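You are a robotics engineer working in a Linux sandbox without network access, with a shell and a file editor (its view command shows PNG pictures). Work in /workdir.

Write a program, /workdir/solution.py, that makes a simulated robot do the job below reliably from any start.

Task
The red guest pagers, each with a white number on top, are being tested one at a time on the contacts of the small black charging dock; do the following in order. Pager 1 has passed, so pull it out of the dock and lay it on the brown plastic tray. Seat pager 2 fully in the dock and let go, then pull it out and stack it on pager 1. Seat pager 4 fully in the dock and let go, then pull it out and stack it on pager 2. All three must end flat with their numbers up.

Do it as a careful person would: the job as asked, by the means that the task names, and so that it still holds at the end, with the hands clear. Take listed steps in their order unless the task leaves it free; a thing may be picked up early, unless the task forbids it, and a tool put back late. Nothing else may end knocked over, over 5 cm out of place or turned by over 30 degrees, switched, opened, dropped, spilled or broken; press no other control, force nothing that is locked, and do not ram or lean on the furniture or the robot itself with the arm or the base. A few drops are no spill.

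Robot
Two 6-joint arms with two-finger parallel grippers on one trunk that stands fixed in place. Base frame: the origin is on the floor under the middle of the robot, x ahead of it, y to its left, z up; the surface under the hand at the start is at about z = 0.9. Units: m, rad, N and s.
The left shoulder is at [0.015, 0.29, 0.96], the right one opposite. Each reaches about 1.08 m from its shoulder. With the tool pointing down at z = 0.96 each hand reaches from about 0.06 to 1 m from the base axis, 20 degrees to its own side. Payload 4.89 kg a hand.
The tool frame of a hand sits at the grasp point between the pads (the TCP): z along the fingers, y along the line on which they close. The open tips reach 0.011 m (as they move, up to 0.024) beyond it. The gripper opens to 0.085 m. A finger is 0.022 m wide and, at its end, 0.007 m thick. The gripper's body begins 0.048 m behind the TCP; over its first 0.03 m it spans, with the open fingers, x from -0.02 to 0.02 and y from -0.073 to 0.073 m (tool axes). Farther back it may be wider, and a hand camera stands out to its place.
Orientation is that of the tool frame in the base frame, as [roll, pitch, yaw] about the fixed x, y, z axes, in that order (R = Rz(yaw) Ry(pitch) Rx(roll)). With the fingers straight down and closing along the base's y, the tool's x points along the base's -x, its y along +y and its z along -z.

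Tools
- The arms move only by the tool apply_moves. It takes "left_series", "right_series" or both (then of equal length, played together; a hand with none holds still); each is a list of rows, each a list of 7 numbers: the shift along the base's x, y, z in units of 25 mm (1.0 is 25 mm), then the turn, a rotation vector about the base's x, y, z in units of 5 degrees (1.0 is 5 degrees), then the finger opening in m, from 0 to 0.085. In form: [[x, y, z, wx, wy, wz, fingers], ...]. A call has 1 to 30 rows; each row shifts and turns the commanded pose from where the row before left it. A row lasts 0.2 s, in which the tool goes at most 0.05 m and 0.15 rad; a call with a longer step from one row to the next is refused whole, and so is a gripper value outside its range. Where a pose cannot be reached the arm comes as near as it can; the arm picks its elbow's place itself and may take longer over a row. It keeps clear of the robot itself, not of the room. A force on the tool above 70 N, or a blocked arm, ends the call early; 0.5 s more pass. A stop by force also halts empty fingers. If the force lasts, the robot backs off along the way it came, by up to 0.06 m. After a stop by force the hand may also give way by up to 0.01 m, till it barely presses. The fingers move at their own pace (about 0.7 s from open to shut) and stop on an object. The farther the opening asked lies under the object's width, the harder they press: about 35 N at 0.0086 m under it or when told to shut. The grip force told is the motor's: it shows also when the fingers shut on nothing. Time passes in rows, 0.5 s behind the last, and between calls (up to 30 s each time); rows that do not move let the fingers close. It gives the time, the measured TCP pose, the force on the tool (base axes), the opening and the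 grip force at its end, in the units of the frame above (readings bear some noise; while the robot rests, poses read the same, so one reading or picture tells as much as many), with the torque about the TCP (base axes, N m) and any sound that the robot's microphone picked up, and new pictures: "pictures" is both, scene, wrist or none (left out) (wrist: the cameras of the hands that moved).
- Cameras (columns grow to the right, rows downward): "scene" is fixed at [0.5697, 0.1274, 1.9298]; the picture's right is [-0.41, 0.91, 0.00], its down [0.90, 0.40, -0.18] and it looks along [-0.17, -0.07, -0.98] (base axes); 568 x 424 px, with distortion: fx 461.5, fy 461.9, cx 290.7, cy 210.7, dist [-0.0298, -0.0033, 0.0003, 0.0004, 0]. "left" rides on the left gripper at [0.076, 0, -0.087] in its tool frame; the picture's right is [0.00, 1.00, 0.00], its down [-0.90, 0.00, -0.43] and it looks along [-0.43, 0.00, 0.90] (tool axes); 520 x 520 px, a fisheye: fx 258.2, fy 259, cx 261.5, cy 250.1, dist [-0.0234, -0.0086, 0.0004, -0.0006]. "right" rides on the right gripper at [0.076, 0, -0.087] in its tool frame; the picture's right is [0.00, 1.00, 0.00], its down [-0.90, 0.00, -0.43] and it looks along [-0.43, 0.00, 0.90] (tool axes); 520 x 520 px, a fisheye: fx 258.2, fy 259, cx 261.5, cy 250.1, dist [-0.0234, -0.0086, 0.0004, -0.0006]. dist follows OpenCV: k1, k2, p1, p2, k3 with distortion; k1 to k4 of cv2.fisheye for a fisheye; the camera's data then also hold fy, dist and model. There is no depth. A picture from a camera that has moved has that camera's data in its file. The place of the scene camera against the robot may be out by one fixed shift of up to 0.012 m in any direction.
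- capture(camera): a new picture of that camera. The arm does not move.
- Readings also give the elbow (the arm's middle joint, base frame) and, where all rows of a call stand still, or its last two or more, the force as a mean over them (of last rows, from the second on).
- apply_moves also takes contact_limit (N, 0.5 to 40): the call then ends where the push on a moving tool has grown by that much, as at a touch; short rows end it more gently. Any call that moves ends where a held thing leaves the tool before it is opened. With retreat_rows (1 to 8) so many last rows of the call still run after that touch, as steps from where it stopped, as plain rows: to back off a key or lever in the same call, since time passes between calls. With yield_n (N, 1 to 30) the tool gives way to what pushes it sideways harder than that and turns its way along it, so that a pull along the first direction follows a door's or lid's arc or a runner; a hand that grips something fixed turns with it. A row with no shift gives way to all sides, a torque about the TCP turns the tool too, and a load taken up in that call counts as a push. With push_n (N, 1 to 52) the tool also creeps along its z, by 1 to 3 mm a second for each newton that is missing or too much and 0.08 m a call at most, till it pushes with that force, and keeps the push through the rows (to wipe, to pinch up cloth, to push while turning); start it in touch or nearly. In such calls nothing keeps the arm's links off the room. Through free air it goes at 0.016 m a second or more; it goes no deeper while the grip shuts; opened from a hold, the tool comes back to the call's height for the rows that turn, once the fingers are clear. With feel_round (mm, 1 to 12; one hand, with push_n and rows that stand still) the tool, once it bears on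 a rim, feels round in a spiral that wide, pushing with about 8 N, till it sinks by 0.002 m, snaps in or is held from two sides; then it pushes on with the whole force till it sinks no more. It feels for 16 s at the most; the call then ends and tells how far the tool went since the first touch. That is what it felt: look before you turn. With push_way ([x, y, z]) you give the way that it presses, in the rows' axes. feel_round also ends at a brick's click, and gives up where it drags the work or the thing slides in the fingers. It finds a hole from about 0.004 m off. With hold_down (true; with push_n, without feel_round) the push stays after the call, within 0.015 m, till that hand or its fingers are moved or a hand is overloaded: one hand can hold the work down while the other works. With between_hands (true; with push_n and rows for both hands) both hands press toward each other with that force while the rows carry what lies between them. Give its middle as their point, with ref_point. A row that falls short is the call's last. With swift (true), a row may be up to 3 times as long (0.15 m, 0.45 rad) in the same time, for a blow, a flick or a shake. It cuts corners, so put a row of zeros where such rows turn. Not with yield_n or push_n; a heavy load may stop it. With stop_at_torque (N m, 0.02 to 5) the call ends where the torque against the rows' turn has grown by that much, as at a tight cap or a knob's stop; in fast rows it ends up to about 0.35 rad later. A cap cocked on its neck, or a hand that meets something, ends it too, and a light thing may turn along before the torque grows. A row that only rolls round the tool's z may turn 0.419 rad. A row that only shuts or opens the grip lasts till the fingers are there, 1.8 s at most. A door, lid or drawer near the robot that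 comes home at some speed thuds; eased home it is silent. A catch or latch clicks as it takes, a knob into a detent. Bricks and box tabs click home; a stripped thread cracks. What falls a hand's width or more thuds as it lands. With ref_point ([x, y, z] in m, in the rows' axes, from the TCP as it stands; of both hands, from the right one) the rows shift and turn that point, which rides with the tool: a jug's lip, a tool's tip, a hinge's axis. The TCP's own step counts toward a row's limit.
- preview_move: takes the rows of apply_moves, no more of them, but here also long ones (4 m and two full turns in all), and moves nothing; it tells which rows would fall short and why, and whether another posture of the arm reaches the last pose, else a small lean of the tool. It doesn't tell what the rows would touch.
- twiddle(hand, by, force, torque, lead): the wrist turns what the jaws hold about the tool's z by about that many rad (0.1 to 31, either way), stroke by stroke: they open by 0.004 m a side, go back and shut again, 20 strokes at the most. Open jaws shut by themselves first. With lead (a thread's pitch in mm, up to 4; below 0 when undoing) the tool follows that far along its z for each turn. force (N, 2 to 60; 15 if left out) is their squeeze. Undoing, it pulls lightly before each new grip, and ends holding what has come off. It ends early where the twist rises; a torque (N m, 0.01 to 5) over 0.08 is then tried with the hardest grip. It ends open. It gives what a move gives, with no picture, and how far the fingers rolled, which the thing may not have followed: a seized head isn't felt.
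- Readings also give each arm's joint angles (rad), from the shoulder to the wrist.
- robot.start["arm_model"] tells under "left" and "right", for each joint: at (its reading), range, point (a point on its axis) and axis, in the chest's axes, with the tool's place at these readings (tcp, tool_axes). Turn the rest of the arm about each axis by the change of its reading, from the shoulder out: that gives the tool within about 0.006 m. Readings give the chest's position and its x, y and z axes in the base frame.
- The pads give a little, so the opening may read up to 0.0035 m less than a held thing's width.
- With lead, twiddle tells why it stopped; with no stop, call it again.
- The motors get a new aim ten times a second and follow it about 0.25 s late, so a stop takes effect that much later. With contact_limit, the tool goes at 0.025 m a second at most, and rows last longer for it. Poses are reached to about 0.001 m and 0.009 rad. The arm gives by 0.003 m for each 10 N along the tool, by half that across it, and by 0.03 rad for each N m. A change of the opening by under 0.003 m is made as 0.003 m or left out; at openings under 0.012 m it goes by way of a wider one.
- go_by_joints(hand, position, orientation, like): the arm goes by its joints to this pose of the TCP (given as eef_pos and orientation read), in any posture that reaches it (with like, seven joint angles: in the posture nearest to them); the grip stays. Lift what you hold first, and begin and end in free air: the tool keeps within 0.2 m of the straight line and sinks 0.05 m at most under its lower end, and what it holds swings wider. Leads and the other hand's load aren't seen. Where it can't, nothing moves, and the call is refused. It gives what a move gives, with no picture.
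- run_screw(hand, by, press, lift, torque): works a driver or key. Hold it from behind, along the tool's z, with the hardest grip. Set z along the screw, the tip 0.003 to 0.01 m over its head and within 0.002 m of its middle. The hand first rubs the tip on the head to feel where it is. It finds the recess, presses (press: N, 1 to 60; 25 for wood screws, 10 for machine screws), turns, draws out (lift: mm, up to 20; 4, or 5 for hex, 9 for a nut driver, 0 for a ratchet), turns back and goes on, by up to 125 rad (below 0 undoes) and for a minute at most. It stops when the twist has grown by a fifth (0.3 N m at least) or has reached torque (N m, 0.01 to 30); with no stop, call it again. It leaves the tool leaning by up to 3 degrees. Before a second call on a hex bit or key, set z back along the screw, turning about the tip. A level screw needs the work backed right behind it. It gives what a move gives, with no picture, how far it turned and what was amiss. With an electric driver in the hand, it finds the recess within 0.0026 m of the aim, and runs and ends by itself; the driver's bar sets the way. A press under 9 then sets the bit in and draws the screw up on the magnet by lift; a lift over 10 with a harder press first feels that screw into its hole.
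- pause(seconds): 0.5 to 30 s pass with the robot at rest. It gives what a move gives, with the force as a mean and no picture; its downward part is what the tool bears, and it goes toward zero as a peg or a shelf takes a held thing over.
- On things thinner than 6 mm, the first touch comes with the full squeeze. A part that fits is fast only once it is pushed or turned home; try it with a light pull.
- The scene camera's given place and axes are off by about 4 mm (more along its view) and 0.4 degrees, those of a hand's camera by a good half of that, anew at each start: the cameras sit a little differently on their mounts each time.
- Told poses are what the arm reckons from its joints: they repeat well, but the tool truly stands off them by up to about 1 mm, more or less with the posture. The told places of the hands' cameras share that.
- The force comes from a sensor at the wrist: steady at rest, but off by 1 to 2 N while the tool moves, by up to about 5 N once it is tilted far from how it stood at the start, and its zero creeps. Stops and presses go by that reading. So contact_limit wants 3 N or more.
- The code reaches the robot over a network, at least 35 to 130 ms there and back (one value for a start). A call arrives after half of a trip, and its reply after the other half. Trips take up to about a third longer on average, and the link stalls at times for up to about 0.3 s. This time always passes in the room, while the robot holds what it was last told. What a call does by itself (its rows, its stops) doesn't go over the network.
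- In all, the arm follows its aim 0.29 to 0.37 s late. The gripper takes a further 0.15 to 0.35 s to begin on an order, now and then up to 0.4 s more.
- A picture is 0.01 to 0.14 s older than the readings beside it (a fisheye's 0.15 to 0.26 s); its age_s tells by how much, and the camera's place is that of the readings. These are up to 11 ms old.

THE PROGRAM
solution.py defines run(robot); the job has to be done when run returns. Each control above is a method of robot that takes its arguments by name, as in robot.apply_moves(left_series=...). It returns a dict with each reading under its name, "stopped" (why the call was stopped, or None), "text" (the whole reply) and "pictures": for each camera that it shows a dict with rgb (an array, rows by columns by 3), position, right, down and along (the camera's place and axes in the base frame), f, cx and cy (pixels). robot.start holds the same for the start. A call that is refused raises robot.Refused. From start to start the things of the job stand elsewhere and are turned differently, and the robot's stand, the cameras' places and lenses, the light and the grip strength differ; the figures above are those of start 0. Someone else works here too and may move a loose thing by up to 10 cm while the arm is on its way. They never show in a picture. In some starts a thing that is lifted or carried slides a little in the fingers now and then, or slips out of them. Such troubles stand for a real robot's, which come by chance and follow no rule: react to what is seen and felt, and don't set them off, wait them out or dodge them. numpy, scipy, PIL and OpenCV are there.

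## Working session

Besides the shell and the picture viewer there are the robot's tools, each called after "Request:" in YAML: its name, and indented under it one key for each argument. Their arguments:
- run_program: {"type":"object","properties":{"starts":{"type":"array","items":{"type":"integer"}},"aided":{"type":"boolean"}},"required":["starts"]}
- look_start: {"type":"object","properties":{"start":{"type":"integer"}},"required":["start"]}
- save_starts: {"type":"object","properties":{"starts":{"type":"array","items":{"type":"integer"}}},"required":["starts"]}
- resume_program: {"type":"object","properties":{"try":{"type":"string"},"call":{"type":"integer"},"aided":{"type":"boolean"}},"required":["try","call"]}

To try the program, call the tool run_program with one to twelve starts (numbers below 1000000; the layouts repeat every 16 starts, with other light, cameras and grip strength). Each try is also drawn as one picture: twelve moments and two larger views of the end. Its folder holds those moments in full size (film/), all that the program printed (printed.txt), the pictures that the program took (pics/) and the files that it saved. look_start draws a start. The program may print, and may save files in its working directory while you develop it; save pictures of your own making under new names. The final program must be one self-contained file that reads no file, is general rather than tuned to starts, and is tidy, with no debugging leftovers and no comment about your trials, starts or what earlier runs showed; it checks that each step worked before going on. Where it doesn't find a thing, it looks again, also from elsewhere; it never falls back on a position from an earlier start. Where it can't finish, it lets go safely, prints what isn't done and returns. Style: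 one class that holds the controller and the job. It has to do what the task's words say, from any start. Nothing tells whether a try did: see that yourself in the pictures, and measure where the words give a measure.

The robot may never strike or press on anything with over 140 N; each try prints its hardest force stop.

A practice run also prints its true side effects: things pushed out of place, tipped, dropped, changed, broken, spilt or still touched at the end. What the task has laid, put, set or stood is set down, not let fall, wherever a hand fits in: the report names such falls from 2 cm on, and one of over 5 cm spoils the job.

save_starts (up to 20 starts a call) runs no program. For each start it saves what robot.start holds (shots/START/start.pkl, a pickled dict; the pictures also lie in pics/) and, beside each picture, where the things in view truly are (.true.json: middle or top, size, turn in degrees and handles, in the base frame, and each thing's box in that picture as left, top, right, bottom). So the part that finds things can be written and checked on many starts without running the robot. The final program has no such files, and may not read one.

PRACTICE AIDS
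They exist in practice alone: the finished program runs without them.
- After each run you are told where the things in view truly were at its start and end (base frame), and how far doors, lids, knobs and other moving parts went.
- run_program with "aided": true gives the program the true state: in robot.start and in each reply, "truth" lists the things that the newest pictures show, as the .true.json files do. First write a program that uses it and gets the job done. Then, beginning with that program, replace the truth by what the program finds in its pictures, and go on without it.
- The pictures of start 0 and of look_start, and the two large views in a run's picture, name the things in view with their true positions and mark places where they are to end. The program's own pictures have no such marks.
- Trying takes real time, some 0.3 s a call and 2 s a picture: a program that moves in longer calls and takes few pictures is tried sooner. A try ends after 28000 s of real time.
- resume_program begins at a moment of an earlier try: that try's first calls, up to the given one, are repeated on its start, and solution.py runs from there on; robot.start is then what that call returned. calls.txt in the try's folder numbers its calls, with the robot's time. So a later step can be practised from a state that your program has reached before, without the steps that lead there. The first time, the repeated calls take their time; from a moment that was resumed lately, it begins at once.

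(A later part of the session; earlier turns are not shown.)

```bash
cd /workdir && ls -la . tmp runs && wc -l job.py
```

```text
.:
total 104
drwxr-xr-x  7 agent agent  4096 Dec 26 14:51 .
drwxr-xr-x 22 root  root   4096 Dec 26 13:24 ..
-rw-r--r--  1 agent agent 62951 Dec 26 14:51 job.py
drwxr-xr-x  2 agent agent  4096 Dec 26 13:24 pics
drwxr-xr-x 20 agent agent  4096 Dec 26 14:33 runs
drwxr-xr-x 18 agent agent  4096 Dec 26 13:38 shots
-rw-r--r--  1 agent agent  5086 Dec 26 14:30 solution.py
drwxr-xr-x  3 agent agent  4096 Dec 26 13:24 start0
drwxr-xr-x  2 agent agent  4096 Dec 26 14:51 tmp

runs:
total 80
drwxr-xr-x 20 agent agent 4096 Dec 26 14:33 .
drwxr-xr-x  7 agent agent 4096 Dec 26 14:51 ..
drwxr-xr-x  4 agent agent 4096 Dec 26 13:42 002_start0
drwxr-xr-x  4 agent agent 4096 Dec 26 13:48 003_start0
drwxr-xr-x  4 agent agent 4096 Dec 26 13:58 004_start0
drwxr-xr-x  4 agent agent 4096 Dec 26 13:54 004_start1
drwxr-xr-x  4 agent agent 4096 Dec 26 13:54 004_start2
drwxr-xr-x  4 agent agent 4096 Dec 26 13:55 004_start3
drwxr-xr-x  4 agent agent 4096 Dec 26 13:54 004_start6
drwxr-xr-x  4 agent agent 4096 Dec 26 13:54 004_start9
drwxr-xr-x  4 agent agent 4096 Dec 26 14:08 005_start1
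drwxr-xr-x  4 agent agent 4096 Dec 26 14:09 005_start2
drwxr-xr-x  4 agent agent 4096 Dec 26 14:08 005_start3
drwxr-xr-x  4 agent agent 4096 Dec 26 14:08 005_start6
drwxr-xr-x  4 agent agent 4096 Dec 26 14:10 005_start9
drwxr-xr-x  4 agent agent 4096 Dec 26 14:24 006_start0
drwxr-xr-x  4 agent agent 4096 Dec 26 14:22 006_start9
drwxr-xr-x  4 agent agent 4096 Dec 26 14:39 007_start1
drwxr-xr-x  4 agent agent 4096 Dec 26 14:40 007_start3
drwxr-xr-x  4 agent agent 4096 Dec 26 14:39 007_start8

tmp:
total 15588
drwxr-xr-x 2 agent agent    4096 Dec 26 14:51 .
drwxr-xr-x 7 agent agent    4096 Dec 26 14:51 ..
-rw-r--r-- 1 agent agent    1722 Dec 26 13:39 base.py
-rw-r--r-- 1 agent agent    5412 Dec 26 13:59 collect.py
-rw-r--r-- 1 agent agent    2059 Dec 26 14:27 digits.py
-rw-r--r-- 1 agent agent    1123 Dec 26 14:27 dock.py
-rw-r--r-- 1 agent agent    5086 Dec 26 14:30 dropexp.py
-rw-r--r-- 1 agent agent     980 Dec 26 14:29 lamp.py
-rw-r--r-- 1 agent agent 1480017 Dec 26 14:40 m.png
-rw-r--r-- 1 agent agent     511 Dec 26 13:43 m3.py
-rw-r--r-- 1 agent agent     712 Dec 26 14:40 m4.py
-rw-r--r-- 1 agent agent     470 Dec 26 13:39 mont.py
-rw-r--r-- 1 agent agent     343 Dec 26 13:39 mont2.py
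-rw-r--r-- 1 agent agent    1355 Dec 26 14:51 off.py
-rw-r--r-- 1 agent agent 3032091 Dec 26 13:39 sc0.png
-rw-r--r-- 1 agent agent 3051924 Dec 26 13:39 sc1.png
-rw-r--r-- 1 agent agent 3110207 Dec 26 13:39 sc2.png
-rw-r--r-- 1 agent agent 3011006 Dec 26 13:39 sc3.png
-rw-r--r-- 1 agent agent    1525 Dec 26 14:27 shape.py
-rw-r--r-- 1 agent agent     656 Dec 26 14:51 t_far.py
-rw-r--r-- 1 agent agent     578 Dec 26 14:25 tops.py
-rw-r--r-- 1 agent agent     660 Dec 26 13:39 tr.py
-rw-r--r-- 1 agent agent    4782 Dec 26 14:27 vis0.py
-rw-r--r-- 1 agent agent 2174945 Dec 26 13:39 w.png
1239 job.py
```

```bash
cd /workdir && sed -n 1,480p job.py
```

```text
"""Tests guest pagers in their charging dock and stacks them on the tray.

Poses are 4 x 4 matrices in the base frame. A pager's z axis leaves through its number.
"""
from itertools import product
from types import SimpleNamespace

import cv2
import numpy as np
from scipy.ndimage import distance_transform_edt, maximum_filter, maximum_filter1d
from scipy.spatial.transform import Rotation

HANDS = ("left", "right")
SIDE = {"left": 1, "right": -1}
PASSED, TO_TEST = 1, (2, 4)

WIDE, THICK = 0.072, 0.024
DOCK_WIDE, DOCK_HIGH, DOCK_FLOOR = 0.100, 0.025, 0.009
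DOCK_LAMPS = np.array([[-0.0525, 0.015, -0.0005], [-0.0525, -0.015, -0.0005]])
TRAY_OUTER, TRAY_INNER = np.array([0.28, 0.17]), np.array([0.25, 0.14])
TRAY_HIGH, TRAY_FLOOR = 0.014, 0.004

OPEN, SHUT = 0.085, 0.062
TIP_OPEN, TIP_SHUT, FINGER = 0.011, 0.016, 0.011
CAMERA = np.array([0.076, 0.0, -0.087])
SHALLOW, DEEP = 0.0065, 0.015
HOVER, CLEAR = 0.032, 0.012

CELL = 0.005
GRID = np.moveaxis(np.mgrid[0.2:1.0:CELL, -0.6:0.7:CELL], 0, -1)
LAYERS = np.arange(0.01, 0.15, 0.01)

# Outlines of the printed numbers in mm, with the stroke on the left of each line.
DIGITS = {
    1: [[(-2.3, 15.5), (-9.7, 10.8), (-9.7, 5.9), (-2.3, 10.3), (-2.3, -11), (-10, -11),
         (-10, -15.7), (11.2, -15.7), (11.2, -11), (4.1, -11), (4.1, 15.5)]],
    2: [[(-5.8, 14.8), (-9.4, 11.6), (-10.8, 7.1), (-4.8, 6.8), (-3.1, 9.9), (-0.1, 10.9),
         (3.1, 9.3), (3.7, 5.9), (1.9, 2.8), (-4.8, -3.2), (-9.2, -8), (-11.2, -11.4),
         (-11.2, -15.6), (10.6, -15.6), (10.6, -10.6), (-3.9, -10.6), (-2.3, -8.2), (5.4, -1.8),
         (8.8, 2.2), (10.1, 5.6), (10.1, 8.8), (7.6, 13.6), (3.3, 15.6), (-1.1, 15.9)]],
    4: [[(0.9, 15.7), (-12.1, -4.5), (-12.1, -9.3), (2.3, -9.3), (2.3, -15.6), (8.3, -15.6),
         (8.3, -9.3), (12.4, -9.3), (12.4, -4.4), (8.3, -4.4), (8.3, 15.7)],
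        [(2.3, 9.3), (2.3, -4.3), (-6.6, -4.3)]],
    5: [[(-9.2, 15.6), (-10.6, -1.8), (-4.6, -1.8), (-2.5, -0.2), (1.2, -0.4), (3.9, -2.9),
         (4.4, -5.9), (3.4, -9), (0, -10.8), (-3.2, -9.8), (-5, -7), (-11.2, -7.5), (-8.3, -13.6),
         (-4.5, -15.6), (1.9, -16), (7.6, -13.5), (10.3, -9.8), (11.1, -5), (10, 0), (5.8, 4.4),
         (1.5, 5.2), (-4.3, 3.6), (-3.8, 10.6), (9.3, 10.6), (9.3, 15.6)]],
}


def shift(x=0.0, y=0.0, z=0.0):
    pose = np.eye(4)
    pose[:3, 3] = x, y, z
    return pose


def turn(x=0.0, y=0.0, z=0.0):
    pose = np.eye(4)
    pose[:3, :3] = Rotation.from_rotvec([x, y, z]).as_matrix()
    return pose


def flat(x, y, z, yaw=0.0):
    return shift(x, y, z) @ turn(z=yaw)


def pointing_down(x, y, z, yaw=0.0):
    return flat(x, y, z, yaw) @ turn(y=np.pi)


def place(pose, points):
    return np.asarray(points) @ pose[:3, :3].T + pose[:3, 3]


def yaw_of(pose):
    return np.arctan2(pose[1, 0] - pose[0, 1], pose[0, 0] + pose[1, 1])


def tilt_of(pose):
    return np.arccos(np.clip(pose[2, 2], -1, 1))


def apart(a, b):
    return np.linalg.norm(a[:3, 3] - b[:3, 3])


def angle_between(a, b):
    return np.arccos(np.clip((np.sum(a[:3, :3] * b[:3, :3]) - 1) / 2, -1, 1))


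def swing_and_yaw(tool):
    """Splits a tool's orientation into its lean from straight down and its yaw."""
    upright = tool @ turn(y=np.pi)
    yaw = yaw_of(upright)
    return np.r_[Rotation.from_matrix((upright @ turn(z=-yaw))[:3, :3]).as_rotvec()[:2], yaw]


def rounded_box(wide, high, corner, upper, lower):
    """Points on a square box with rounded corners and rounded upper and lower edges."""
    points = []
    for (sign, edge), rise in product(((1, upper), (-1, lower)), np.linspace(0, np.pi / 2, 6)):
        radius = corner - edge + edge * np.cos(rise)
        z = sign * (high / 2 - edge + edge * np.sin(rise))
        arc = [(wide / 2 - corner + radius * np.cos(a), wide / 2 - corner + radius * np.sin(a), z)
               for a in np.linspace(0, np.pi / 2, 7)]
        points += [place(quarter, arc) for quarter in QUARTERS]
    return np.vstack(points)


def stroke_edges(outlines):
    """Points along a number's outline on the pager's top, and the ways out of the stroke."""
    points, normals = [], []
    for outline in outlines:
        corners = np.array(outline) / 1000
        for a, b in zip(corners, np.roll(corners, -1, 0)):
            length = np.linalg.norm(b - a)
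            count = max(1, int(length / 0.0015) - 1)
            for k in range(count):
                points.append([*(a + (b - a) * (k + 1) / (count + 1)), THICK / 2])
                normals.append([(b - a)[1] / length, (a - b)[0] / length, 0])
    return np.array(points), np.array(normals)


def hand_points():
    """Points that bound the gripper and its camera, in the tool frame."""
    sections = [(FINGER, OPEN / 2, TIP_OPEN), (FINGER, OPEN / 2 + 0.007, TIP_OPEN),
                (FINGER, WIDE / 2 + 0.004, TIP_SHUT), (0.013, 0.06, -0.02), (0.02, 0.073, -0.048),
                (0.02, 0.073, -0.078), (0.045, 0.03, -0.07), (0.05, 0.05, -0.14)]
    points = [(i * x, j * y, z) for x, y, z in sections for i in (-1, 0, 1) for j in (-1, 1)]
    points += [(x, y, -0.07) for x in (-0.075, 0.1) for y in (-0.02, 0.02)]
    return np.array(points)


QUARTERS = [turn(z=k * np.pi / 2) for k in range(4)]
PAGER_SHAPE = rounded_box(WIDE, THICK, 0.010, 0.0098, 0.0098)
DOCK_SHAPE = rounded_box(DOCK_WIDE, DOCK_HIGH, 0.012, 0.002, 0.004)
PAGER_POINTS = np.array(list(product(*[np.linspace(-WIDE / 2, WIDE / 2, 5)] * 2,
                                     (-THICK / 2, THICK / 2))))
HAND_POINTS = hand_points()
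STROKES = {number: stroke_edges(outlines) for number, outlines in DIGITS.items()}
ANY_WAY, LEVEL, ON_PLANE = [0, 1, 2, 3, 4, 5], [0, 1, 2, 5], [0, 1, 5]


class PagerJob:
    """The controller of both arms and the job itself."""

    def __init__(self, robot):
        self.robot = robot
        self.reading = robot.start
        self.arms = {hand: self.arm_geometry(hand) for hand in HANDS}
        self.aim = {hand: self.tool(hand) for hand in HANDS}
        self.fingers = {hand: OPEN for hand in HANDS}
        self.hand = None
        self.held = None
        self.grasp = None
        self.level = 0.9
        self.gain = {}
        self.sight = {"left": 0.0, "right": 0.0, "scene": 0.0}
        self.views_of_voxel = np.zeros((len(LAYERS), *GRID[::2, ::2].shape[:2]))
        self.views_through_voxel = np.zeros_like(self.views_of_voxel)
        self.dock = None
        self.dock_by_hand = {}
        self.lamp_works = False
        self.tray = None
        self.counter = None
        self.pagers = {}
        self.patches = []
        self.read_close = set()
        self.set_down = set()

    # ---- Cameras

    def make_view(self, camera, picture):
        rgb = np.asarray(picture["rgb"], np.float32)
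        if camera not in self.gain:
            pixels = rgb.reshape(-1, 3)
            pixels = pixels[(pixels.min(1) > 70) & (pixels.max(1) < 245)]
            self.gain[camera] = 1 / np.median(pixels / pixels.mean(1, keepdims=True), 0)
        burnt = np.clip((rgb.min(2, keepdims=True) - 200) / 50, 0, 1)
        rgb = (rgb * (self.gain[camera] * (1 - burnt) + burnt)).astype(np.float32)
        axes = np.array([picture["right"], picture["down"], picture["along"]], float).T
        axes = Rotation.from_matrix(axes).as_matrix()
        return SimpleNamespace(
            camera=camera, rgb=rgb, red=rgb @ np.float32([1, -2, 1]), axes=axes,
            eye=np.array(picture["position"], float) + self.sight[camera] * axes[:, 2],
            focal=np.array([picture["f"], picture["fy"]]), dist=np.array(picture["dist"], float),
            centre=np.array([picture["cx"], picture["cy"]]), fisheye=picture["model"] == "fisheye",
            tool=self.tool(camera) if camera in HANDS else None,
            holding=self.held is not None and camera == self.hand)

    def look(self, camera=None):
        camera = camera or self.hand
        view = self.make_view(camera, self.robot.capture(camera=camera)["pictures"][camera])
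        if camera in HANDS:
            self.carve(view)
        return view

    @staticmethod
    def project(view, points):
        x, y, z = np.moveaxis((points - view.eye) @ view.axes, -1, 0)
        k = view.dist
        if view.fisheye:
            radius = np.hypot(x, y) + 1e-12
            angle = np.minimum(np.arctan2(radius, z), 1.5)
            scale = angle * np.polyval([k[3], k[2], k[1], k[0], 1], angle ** 2) / radius
            u, v = x * scale, y * scale
        else:
            x, y = x / z, y / z
            square = x * x + y * y
            scale = np.polyval([k[4], k[1], k[0], 1], square)
            u = x * scale + 2 * k[2] * x * y + k[3] * (square + 2 * x * x)
            v = y * scale + 2 * k[3] * x * y + k[2] * (square + 2 * y * y)
        return np.stack([u, v], -1) * view.focal + view.centre

    @staticmethod
    def sample(image, pixels):
        pixels = np.asarray(pixels, np.float32)
        rows = pixels.reshape(-1, pixels.shape[-2], 2)
        values = cv2.remap(image, rows[..., 0], rows[..., 1], cv2.INTER_LINEAR)
        return values.reshape(pixels.shape[:-1] + image.shape[2:])

    def visible(self, view, points):
        """Which points lie in the picture and are not behind the camera's own hand."""
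        pixels = self.project(view, points)
        size = np.array(view.rgb.shape[1::-1])
        inside = np.all((pixels > 2) & (pixels < size - 3), -1)
        if view.tool is None:
            return inside
        inside &= np.linalg.norm(pixels - (size - 1) / 2, axis=-1) < 0.47 * size[0]
        x, y, z = np.moveaxis((points - view.eye) @ view.tool[:3, :3], -1, 0)
        if view.holding:
            return inside & (x > -0.3 * z)
        return inside & ((x > -0.6 * z) | ((np.abs(y) < 0.4 * z) & (x > -1.25 * z)))

    def from_above(self, view, grid, z):
        """The picture laid onto a level plane, and where that plane is visible."""
        points = np.dstack([grid, np.full(grid.shape[:2], z)])
        return self.sample(view.rgb, self.project(view, points)), self.visible(view, points)

    # ---- Fitting shapes to pictures

    def outline(self, view, shape, pose, count=120):
        """Points of a convex shape on its outline in the picture, and the ways out of it."""
        rays = place(pose, shape) - view.eye
        ahead = (pose[:3, 3] - view.eye) / np.linalg.norm(pose[:3, 3] - view.eye)
        across = np.cross(view.axes[:, 1], ahead)
        across /= np.linalg.norm(across)
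        image = rays @ np.array([across, np.cross(ahead, across)]).T / (rays @ ahead)[:, None]
        hull = cv2.convexHull(np.float32(1000 * image), returnPoints=False)[:, 0]
        hull = np.r_[hull, hull[0]]
        run = np.r_[0, np.cumsum(np.linalg.norm(np.diff(image[hull], axis=0), axis=1))]
        steps = (np.arange(count) + 0.5) / count * run[-1]
        points = place(pose, np.array([np.interp(steps, run, c) for c in shape[hull].T]).T)
        pixels = self.project(view, points)
        normals = (np.roll(pixels, -1, 0) - np.roll(pixels, 1, 0))[:, ::-1] * [1, -1]
        normals /= np.linalg.norm(normals, axis=1, keepdims=True) + 1e-9
        return points, pixels, normals * np.sign(np.sum(normals * (pixels - pixels.mean(0))))

    def stroke_outline(self, view, number, pose):
        points, ways = STROKES[number]
        pixels = self.project(view, place(pose, points))
        along = self.project(view, place(pose, points + 1e-4 * np.cross([0, 0, 1], ways))) - pixels
        normals = along[:, ::-1] * [-1, 1] / (np.linalg.norm(along, axis=1, keepdims=True) + 1e-12)
        return place(pose, points), pixels, normals

    def profiles(self, image, pixels, normals, offsets):
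        line = pixels[:, None] + offsets[None, :, None] * normals[:, None]
        beside = normals[:, None, ::-1] * [1, -1]
        values = sum(self.sample(image, line + k * beside) for k in (-1, 0, 1)) / 3
        return cv2.GaussianBlur(values, (7, 1), 1.0)

    @staticmethod
    def peak_offset(slope, index, offsets):
        index = np.clip(index, 1, slope.shape[1] - 2)
        a, b, c = (slope[np.arange(len(index)), index + k] for k in (-1, 0, 1))
        return offsets[index] + np.clip(0.25 * (a - c) / np.minimum(a - 2 * b + c, -1e-6), -.5, .5)

    def falling_edges(self, image, pixels, normals, reach):
        """How far out along each normal the image falls most steeply."""
        offsets = np.arange(-reach - 1.5, reach + 1.6, 0.5)
        values = self.profiles(image, pixels, normals, offsets)
        slope = values[:, :-4] - values[:, 4:]
        return self.peak_offset(slope, slope.argmax(1), offsets[2:-2]), slope.max(1) > 12

    def outer_edges(self, view, pixels, normals, reach):
        """The outermost change of colour around red; a glossy rim mirrors what is beside it."""
        offsets = np.arange(-reach - 7, reach + 2.1, 0.5)
        values = self.profiles(view.rgb, pixels, normals, offsets)
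        red = values @ np.float32([1, -2, 1])
        slope = np.linalg.norm(values[:, :-2] - values[:, 2:], axis=2)
        near = np.abs(offsets[1:-1]) <= reach
        peaks = (slope >= np.roll(slope, 1, 1)) & (slope > np.roll(slope, -1, 1)) & near
        peaks &= slope > np.maximum(6, 0.45 * (slope * near).max(1, keepdims=True))
        last = slope.shape[1] - 1 - peaks[:, ::-1].argmax(1)
        red_inside = red[:, offsets <= 0].max(1) > np.maximum(red[:, -1] + 15, 35)
        return self.peak_offset(slope, last, offsets[1:-1]), peaks.any(1) & red_inside

    def cover(self, view, poses):
        """A mask of the picture that is 1 on the pagers at these poses."""
        mask = np.zeros(view.red.shape, np.float32)
        for pose in poses:
            if (pose[:3, 3] - view.eye) @ view.axes[:, 2] > 0.04:
                pixels = self.outline(view, PAGER_SHAPE, pose, 40)[1]
                cv2.fillPoly(mask, [np.int32(np.round(pixels))], 1)
        return mask

    @staticmethod
    def faces(view, pose):
        to_eye = view.eye - place(pose, [0, 0, THICK / 2])
        return to_eye @ pose[:3, 2] > 0.3 * np.linalg.norm(to_eye)

    def fit(self, views, pose, free, reaches, number=None, others=(), dock=False):
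        """Draws a pager or the dock onto its edges; gives the pose and the share that is met."""
        masks = [self.cover(view, others) for view in views]
        share = 0.0
        for reach in reaches:
            rows, gaps, spans, rim, judged = [], [], [], [], 0
            for view, mask in zip(views, masks):
                span = np.clip(reach * view.focal[0] / np.linalg.norm(pose[:3, 3] - view.eye), 2, 45)
                points, pixels, normals = self.outline(view, DOCK_SHAPE if dock else PAGER_SHAPE, pose)
                if dock or span > 4.5:
                    image = -view.rgb[..., 1] if dock else view.red
                    gap, found = self.falling_edges(image, pixels, normals, span)
                else:
                    gap, found = self.outer_edges(view, pixels, normals, span)
                shown = self.sample(mask, pixels + 2 * normals) < 0.5
                if not view.holding or apart(pose, view.tool) > 0.05:
                    shown &= self.visible(view, points)
                judged += max(shown.sum(), 0.45 * len(shown))
                parts = [(points, pixels, normals, gap, found & shown, True)]
                if number and self.faces(view, pose):
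                    points, pixels, normals = self.stroke_outline(view, number, pose)
                    gap, found = self.falling_edges(-view.red, pixels, normals, min(span, 6))
                    parts.append((points, pixels, normals, gap, found, False))
                for points, pixels, normals, gap, used, is_rim in parts:
                    arms = points - pose[:3, 3]
                    nudged = points + 1e-5 * np.array([e + 0 * arms for e in np.eye(3)]
                                                      + [np.cross(e, arms) for e in np.eye(3)])
                    slopes = np.sum((self.project(view, nudged) - pixels) * normals, -1) / 1e-5
                    rows.append(slopes[free].T[used])
                    gaps.append(gap[used])
                    spans.append(np.full(used.sum(), span))
                    rim.append(np.full(used.sum(), is_rim))
            rows, gaps, spans, rim = (np.concatenate(a) for a in (rows, gaps, spans, rim))
            if len(gaps) < 25:
                return pose, 0.0
            damping = np.diag(np.array([1e4] * 3 + [30 + 3e4 * reach] * 3)[free])
            step = np.zeros(6)
            for narrowing in (1, 2, 3, 5, 5):
                weights = 1 / (1 + ((gaps - rows @ step[free]) * narrowing / spans) ** 2)
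                step[free] = np.linalg.solve(rows.T * weights @ rows + damping, rows.T * weights @ gaps)
            share = np.sum(rim & (np.abs(gaps - rows @ step[free]) < 1.2)) / judged
            pose = shift(*pose[:3, 3] + step[:3]) @ turn(*step[3:]) @ shift(*-pose[:3, 3]) @ pose
            if min(np.linalg.norm(pose[:3, 3] - view.eye) for view in views) < 0.07:
                return pose, 0.0
        return pose, share

    def stroke_match(self, view, number, pose):
        """From -1 to 1: how much of a number's outline has white inside and red outside."""
        if not self.faces(view, pose):
            return 0.0
        points, ways = STROKES[number]
        outside, inside = (self.sample(view.red, self.project(view, place(pose, points + k * ways)))
                           for k in (0.0018, -0.0018))
        return np.mean(np.clip((outside - inside) / (0.3 * np.maximum(outside, inside) + 12), -1, 1))

    def read_number(self, views, pose):
        """The number on a pager, or None; the pose turned to suit it; and how well it matches."""
        turned = [pose @ flip @ quarter for flip in (np.eye(4), turn(x=np.pi)) for quarter in QUARTERS]
        matches = sorted((max(self.stroke_match(view, number, t) for view in views), number, k)
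                         for number in DIGITS for k, t in enumerate(turned))
        match, number, k = matches[-1]
        rival = max(m for m, other, _ in matches if other != number)
        if match > 0.55 and match > rival + 0.15:
            return number, turned[k], match
        return None, pose, 0.0

    # ---- Finding things

    def red_patches(self, view, others=()):
        """Rough level poses of the red patches that the given pagers don't explain."""
        grid = cv2.resize(GRID, None, fx=2, fy=2)
        z = self.level + 0.7 * THICK
        rgb, shown = self.from_above(view, grid, z)
        pixels = self.project(view, np.dstack([grid, np.full(shown.shape, z)]))
        explained = self.sample(cv2.dilate(self.cover(view, others), np.ones((5, 5))), pixels) > 0.5
        red = rgb @ np.float32([1, -2, 1])
        mask = np.uint8(shown & ~explained & (red > 30) & (red > 0.3 * rgb[..., 0]))
        mask = cv2.morphologyEx(mask, cv2.MORPH_CLOSE, np.ones((3, 3)))
        patches = []
        for contour in cv2.findContours(mask, cv2.RETR_EXTERNAL, cv2.CHAIN_APPROX_NONE)[0]:
            points = np.float32(grid[contour[:, 0, 1], contour[:, 0, 0]])
            (x, y), size, degrees = cv2.minAreaRect(points)
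            if 0.05 < max(size) < 0.2 and min(size) > 0.018:
                patches.append(flat(x, y, self.level + THICK / 2, np.radians(degrees)))
        return patches

    def scan(self, views):
        """All pagers that far views show: their poses, numbers if legible, and dark surrounds."""
        sightings = []
        for view in views:
            for patch in self.red_patches(view):
                pose, share = max((self.fit([view], patch @ turn(z=a), ON_PLANE, (.015, .008, .004, .002))
                                   for a in (0, np.pi / 4)), key=lambda result: result[1])
                pose = pose if share > 0.5 else patch
                number, pose, match = self.read_number([view], pose)
                ring = place(pose, np.vstack([place(q, [(0.047, y, 0.01) for y in (-.02, 0, .02)])
                                              for q in QUARTERS]))
                dark = np.mean(self.sample(view.rgb, self.project(view, ring)).max(-1) < 85)
                sightings.append(SimpleNamespace(pose=pose, share=share, number=number, match=match,
                                                 dark=dark * (share > 0.5)))
        found = []
        while sightings:
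            best = max(sightings, key=lambda s: s.share)
            same = [s for s in sightings if apart(s.pose, best.pose) < 0.05]
            sightings = [s for s in sightings if apart(s.pose, best.pose) >= 0.05]
            legible = max(same, key=lambda s: s.match)
            found.append(SimpleNamespace(pose=best.pose, share=best.share, number=legible.number,
                                         match=legible.match, dark=max(s.dark for s in same)))
        return found

    def find_tray(self, views):
        """Lays the tray's rectangle over what the views show as brown; False if there is too little."""
        brown, bare = np.zeros((2, *GRID.shape[:2]), bool)
        for view in views:
            rgb, shown = self.from_above(view, GRID, self.level + TRAY_HIGH / 2)
            r, g, b = np.moveaxis(rgb, -1, 0)
            brown |= shown & (r > 70) & (r - b > 0.36 * r) & (g - b > 0.25 * (r - b))
            bare |= shown & (r > 80) & (np.abs(r - b) < 0.22 * r)
        evidence = np.float32(np.where(brown, 1, np.where(bare, -1, -0.1)))
        offsets = np.moveaxis(np.mgrid[-34:35, -34:35] * CELL, 0, -1)
        best = (0.3, None)
        for yaw in np.radians(np.arange(0, 180, 2)):
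            within = TRAY_OUTER / 2 - np.abs(offsets @ turn(z=yaw)[:2, :2])
            kernel = np.float32(np.clip(within / CELL + 0.5, 0, 1).prod(-1))
            score = cv2.filter2D(evidence, -1, kernel / kernel.sum(), borderType=cv2.BORDER_CONSTANT)
            cell = np.unravel_index(score.argmax(), score.shape)
            if score[cell] > best[0]:
                best = (score[cell], flat(*GRID[cell], self.level + TRAY_FLOOR, yaw))
        if best[1] is not None:
            self.tray = best[1]
        return best[1] is not None

    def on_tray(self, pose, margin):
        """Whether a pager's footprint lies on the tray's floor."""
        corners = place(np.linalg.inv(self.tray) @ pose, PAGER_POINTS)[:, :2]
        return np.all(np.abs(corners) <= TRAY_INNER / 2 - margin)

    def stroke_seeds(self, view, number, near):
        """Level poses at which the picture resembles the number."""
        grid = near[:2, 3] + np.moveaxis(np.mgrid[-100:101, -100:101] / 1000, 0, -1)
        seeds = []
        for z in self.level + THICK * np.array([1, 1.7, 2.4, 3.1]):
            red = np.clip(self.from_above(view, grid, z)[0] @ np.float32([1, -2, 1]), 0, 90)
            for yaw in np.radians(np.arange(0, 360, 10)):
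                stencil = np.full((45, 45), 255, np.uint8)
                cv2.fillPoly(stencil, [np.int32(16 * (22 + np.array(o) @ turn(z=-yaw)[:2, :2][:, ::-1]))
                                       for o in DIGITS[number]], 0, cv2.LINE_AA, 4)
                score = cv2.matchTemplate(red, np.float32(stencil), cv2.TM_CCOEFF_NORMED)
                i, j = np.unravel_index(score.argmax(), score.shape)
                seeds.append((score[i, j], flat(*grid[i + 22, j + 22], z - THICK / 2, yaw)))
        return [pose for score, pose in sorted(seeds, key=lambda s: -s[0])[:4] if score > 0.45]

    def refine(self, views, pose, others, number=None, reaches=(0.012, 0.007)):
        """Fits a pager from a rough pose and reads it; the score grows with both."""
        pose, share = self.fit(views, pose, LEVEL, reaches, number, others)
        pose, share = self.fit(views, pose, ANY_WAY, (*reaches, .004, .002, .0015), number, others)
        number, pose, match = self.read_number(views, pose) if share > 0.3 else (None, pose, 0.0)
        if number:
            pose, share = self.fit(views, pose, ANY_WAY, (.002, .0015, .001), number, others)
            match = max(self.stroke_match(view, number, pose) for view in views)
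        lowest = place(pose, PAGER_SHAPE)[:, 2].min() - self.level
        share *= -0.008 < lowest < 3.5 * THICK
        return SimpleNamespace(pose=pose, number=number, share=share, score=share + match * (share > 0))

    def recognise(self, views, near, wanted):
        """The pager that close views show around a place, however it lies; None if there is none."""
        others = self.other_pagers(wanted)
        patches = [p for p in self.red_patches(views[-1], others) if apart(p, near) < 0.07]
        results = []
```

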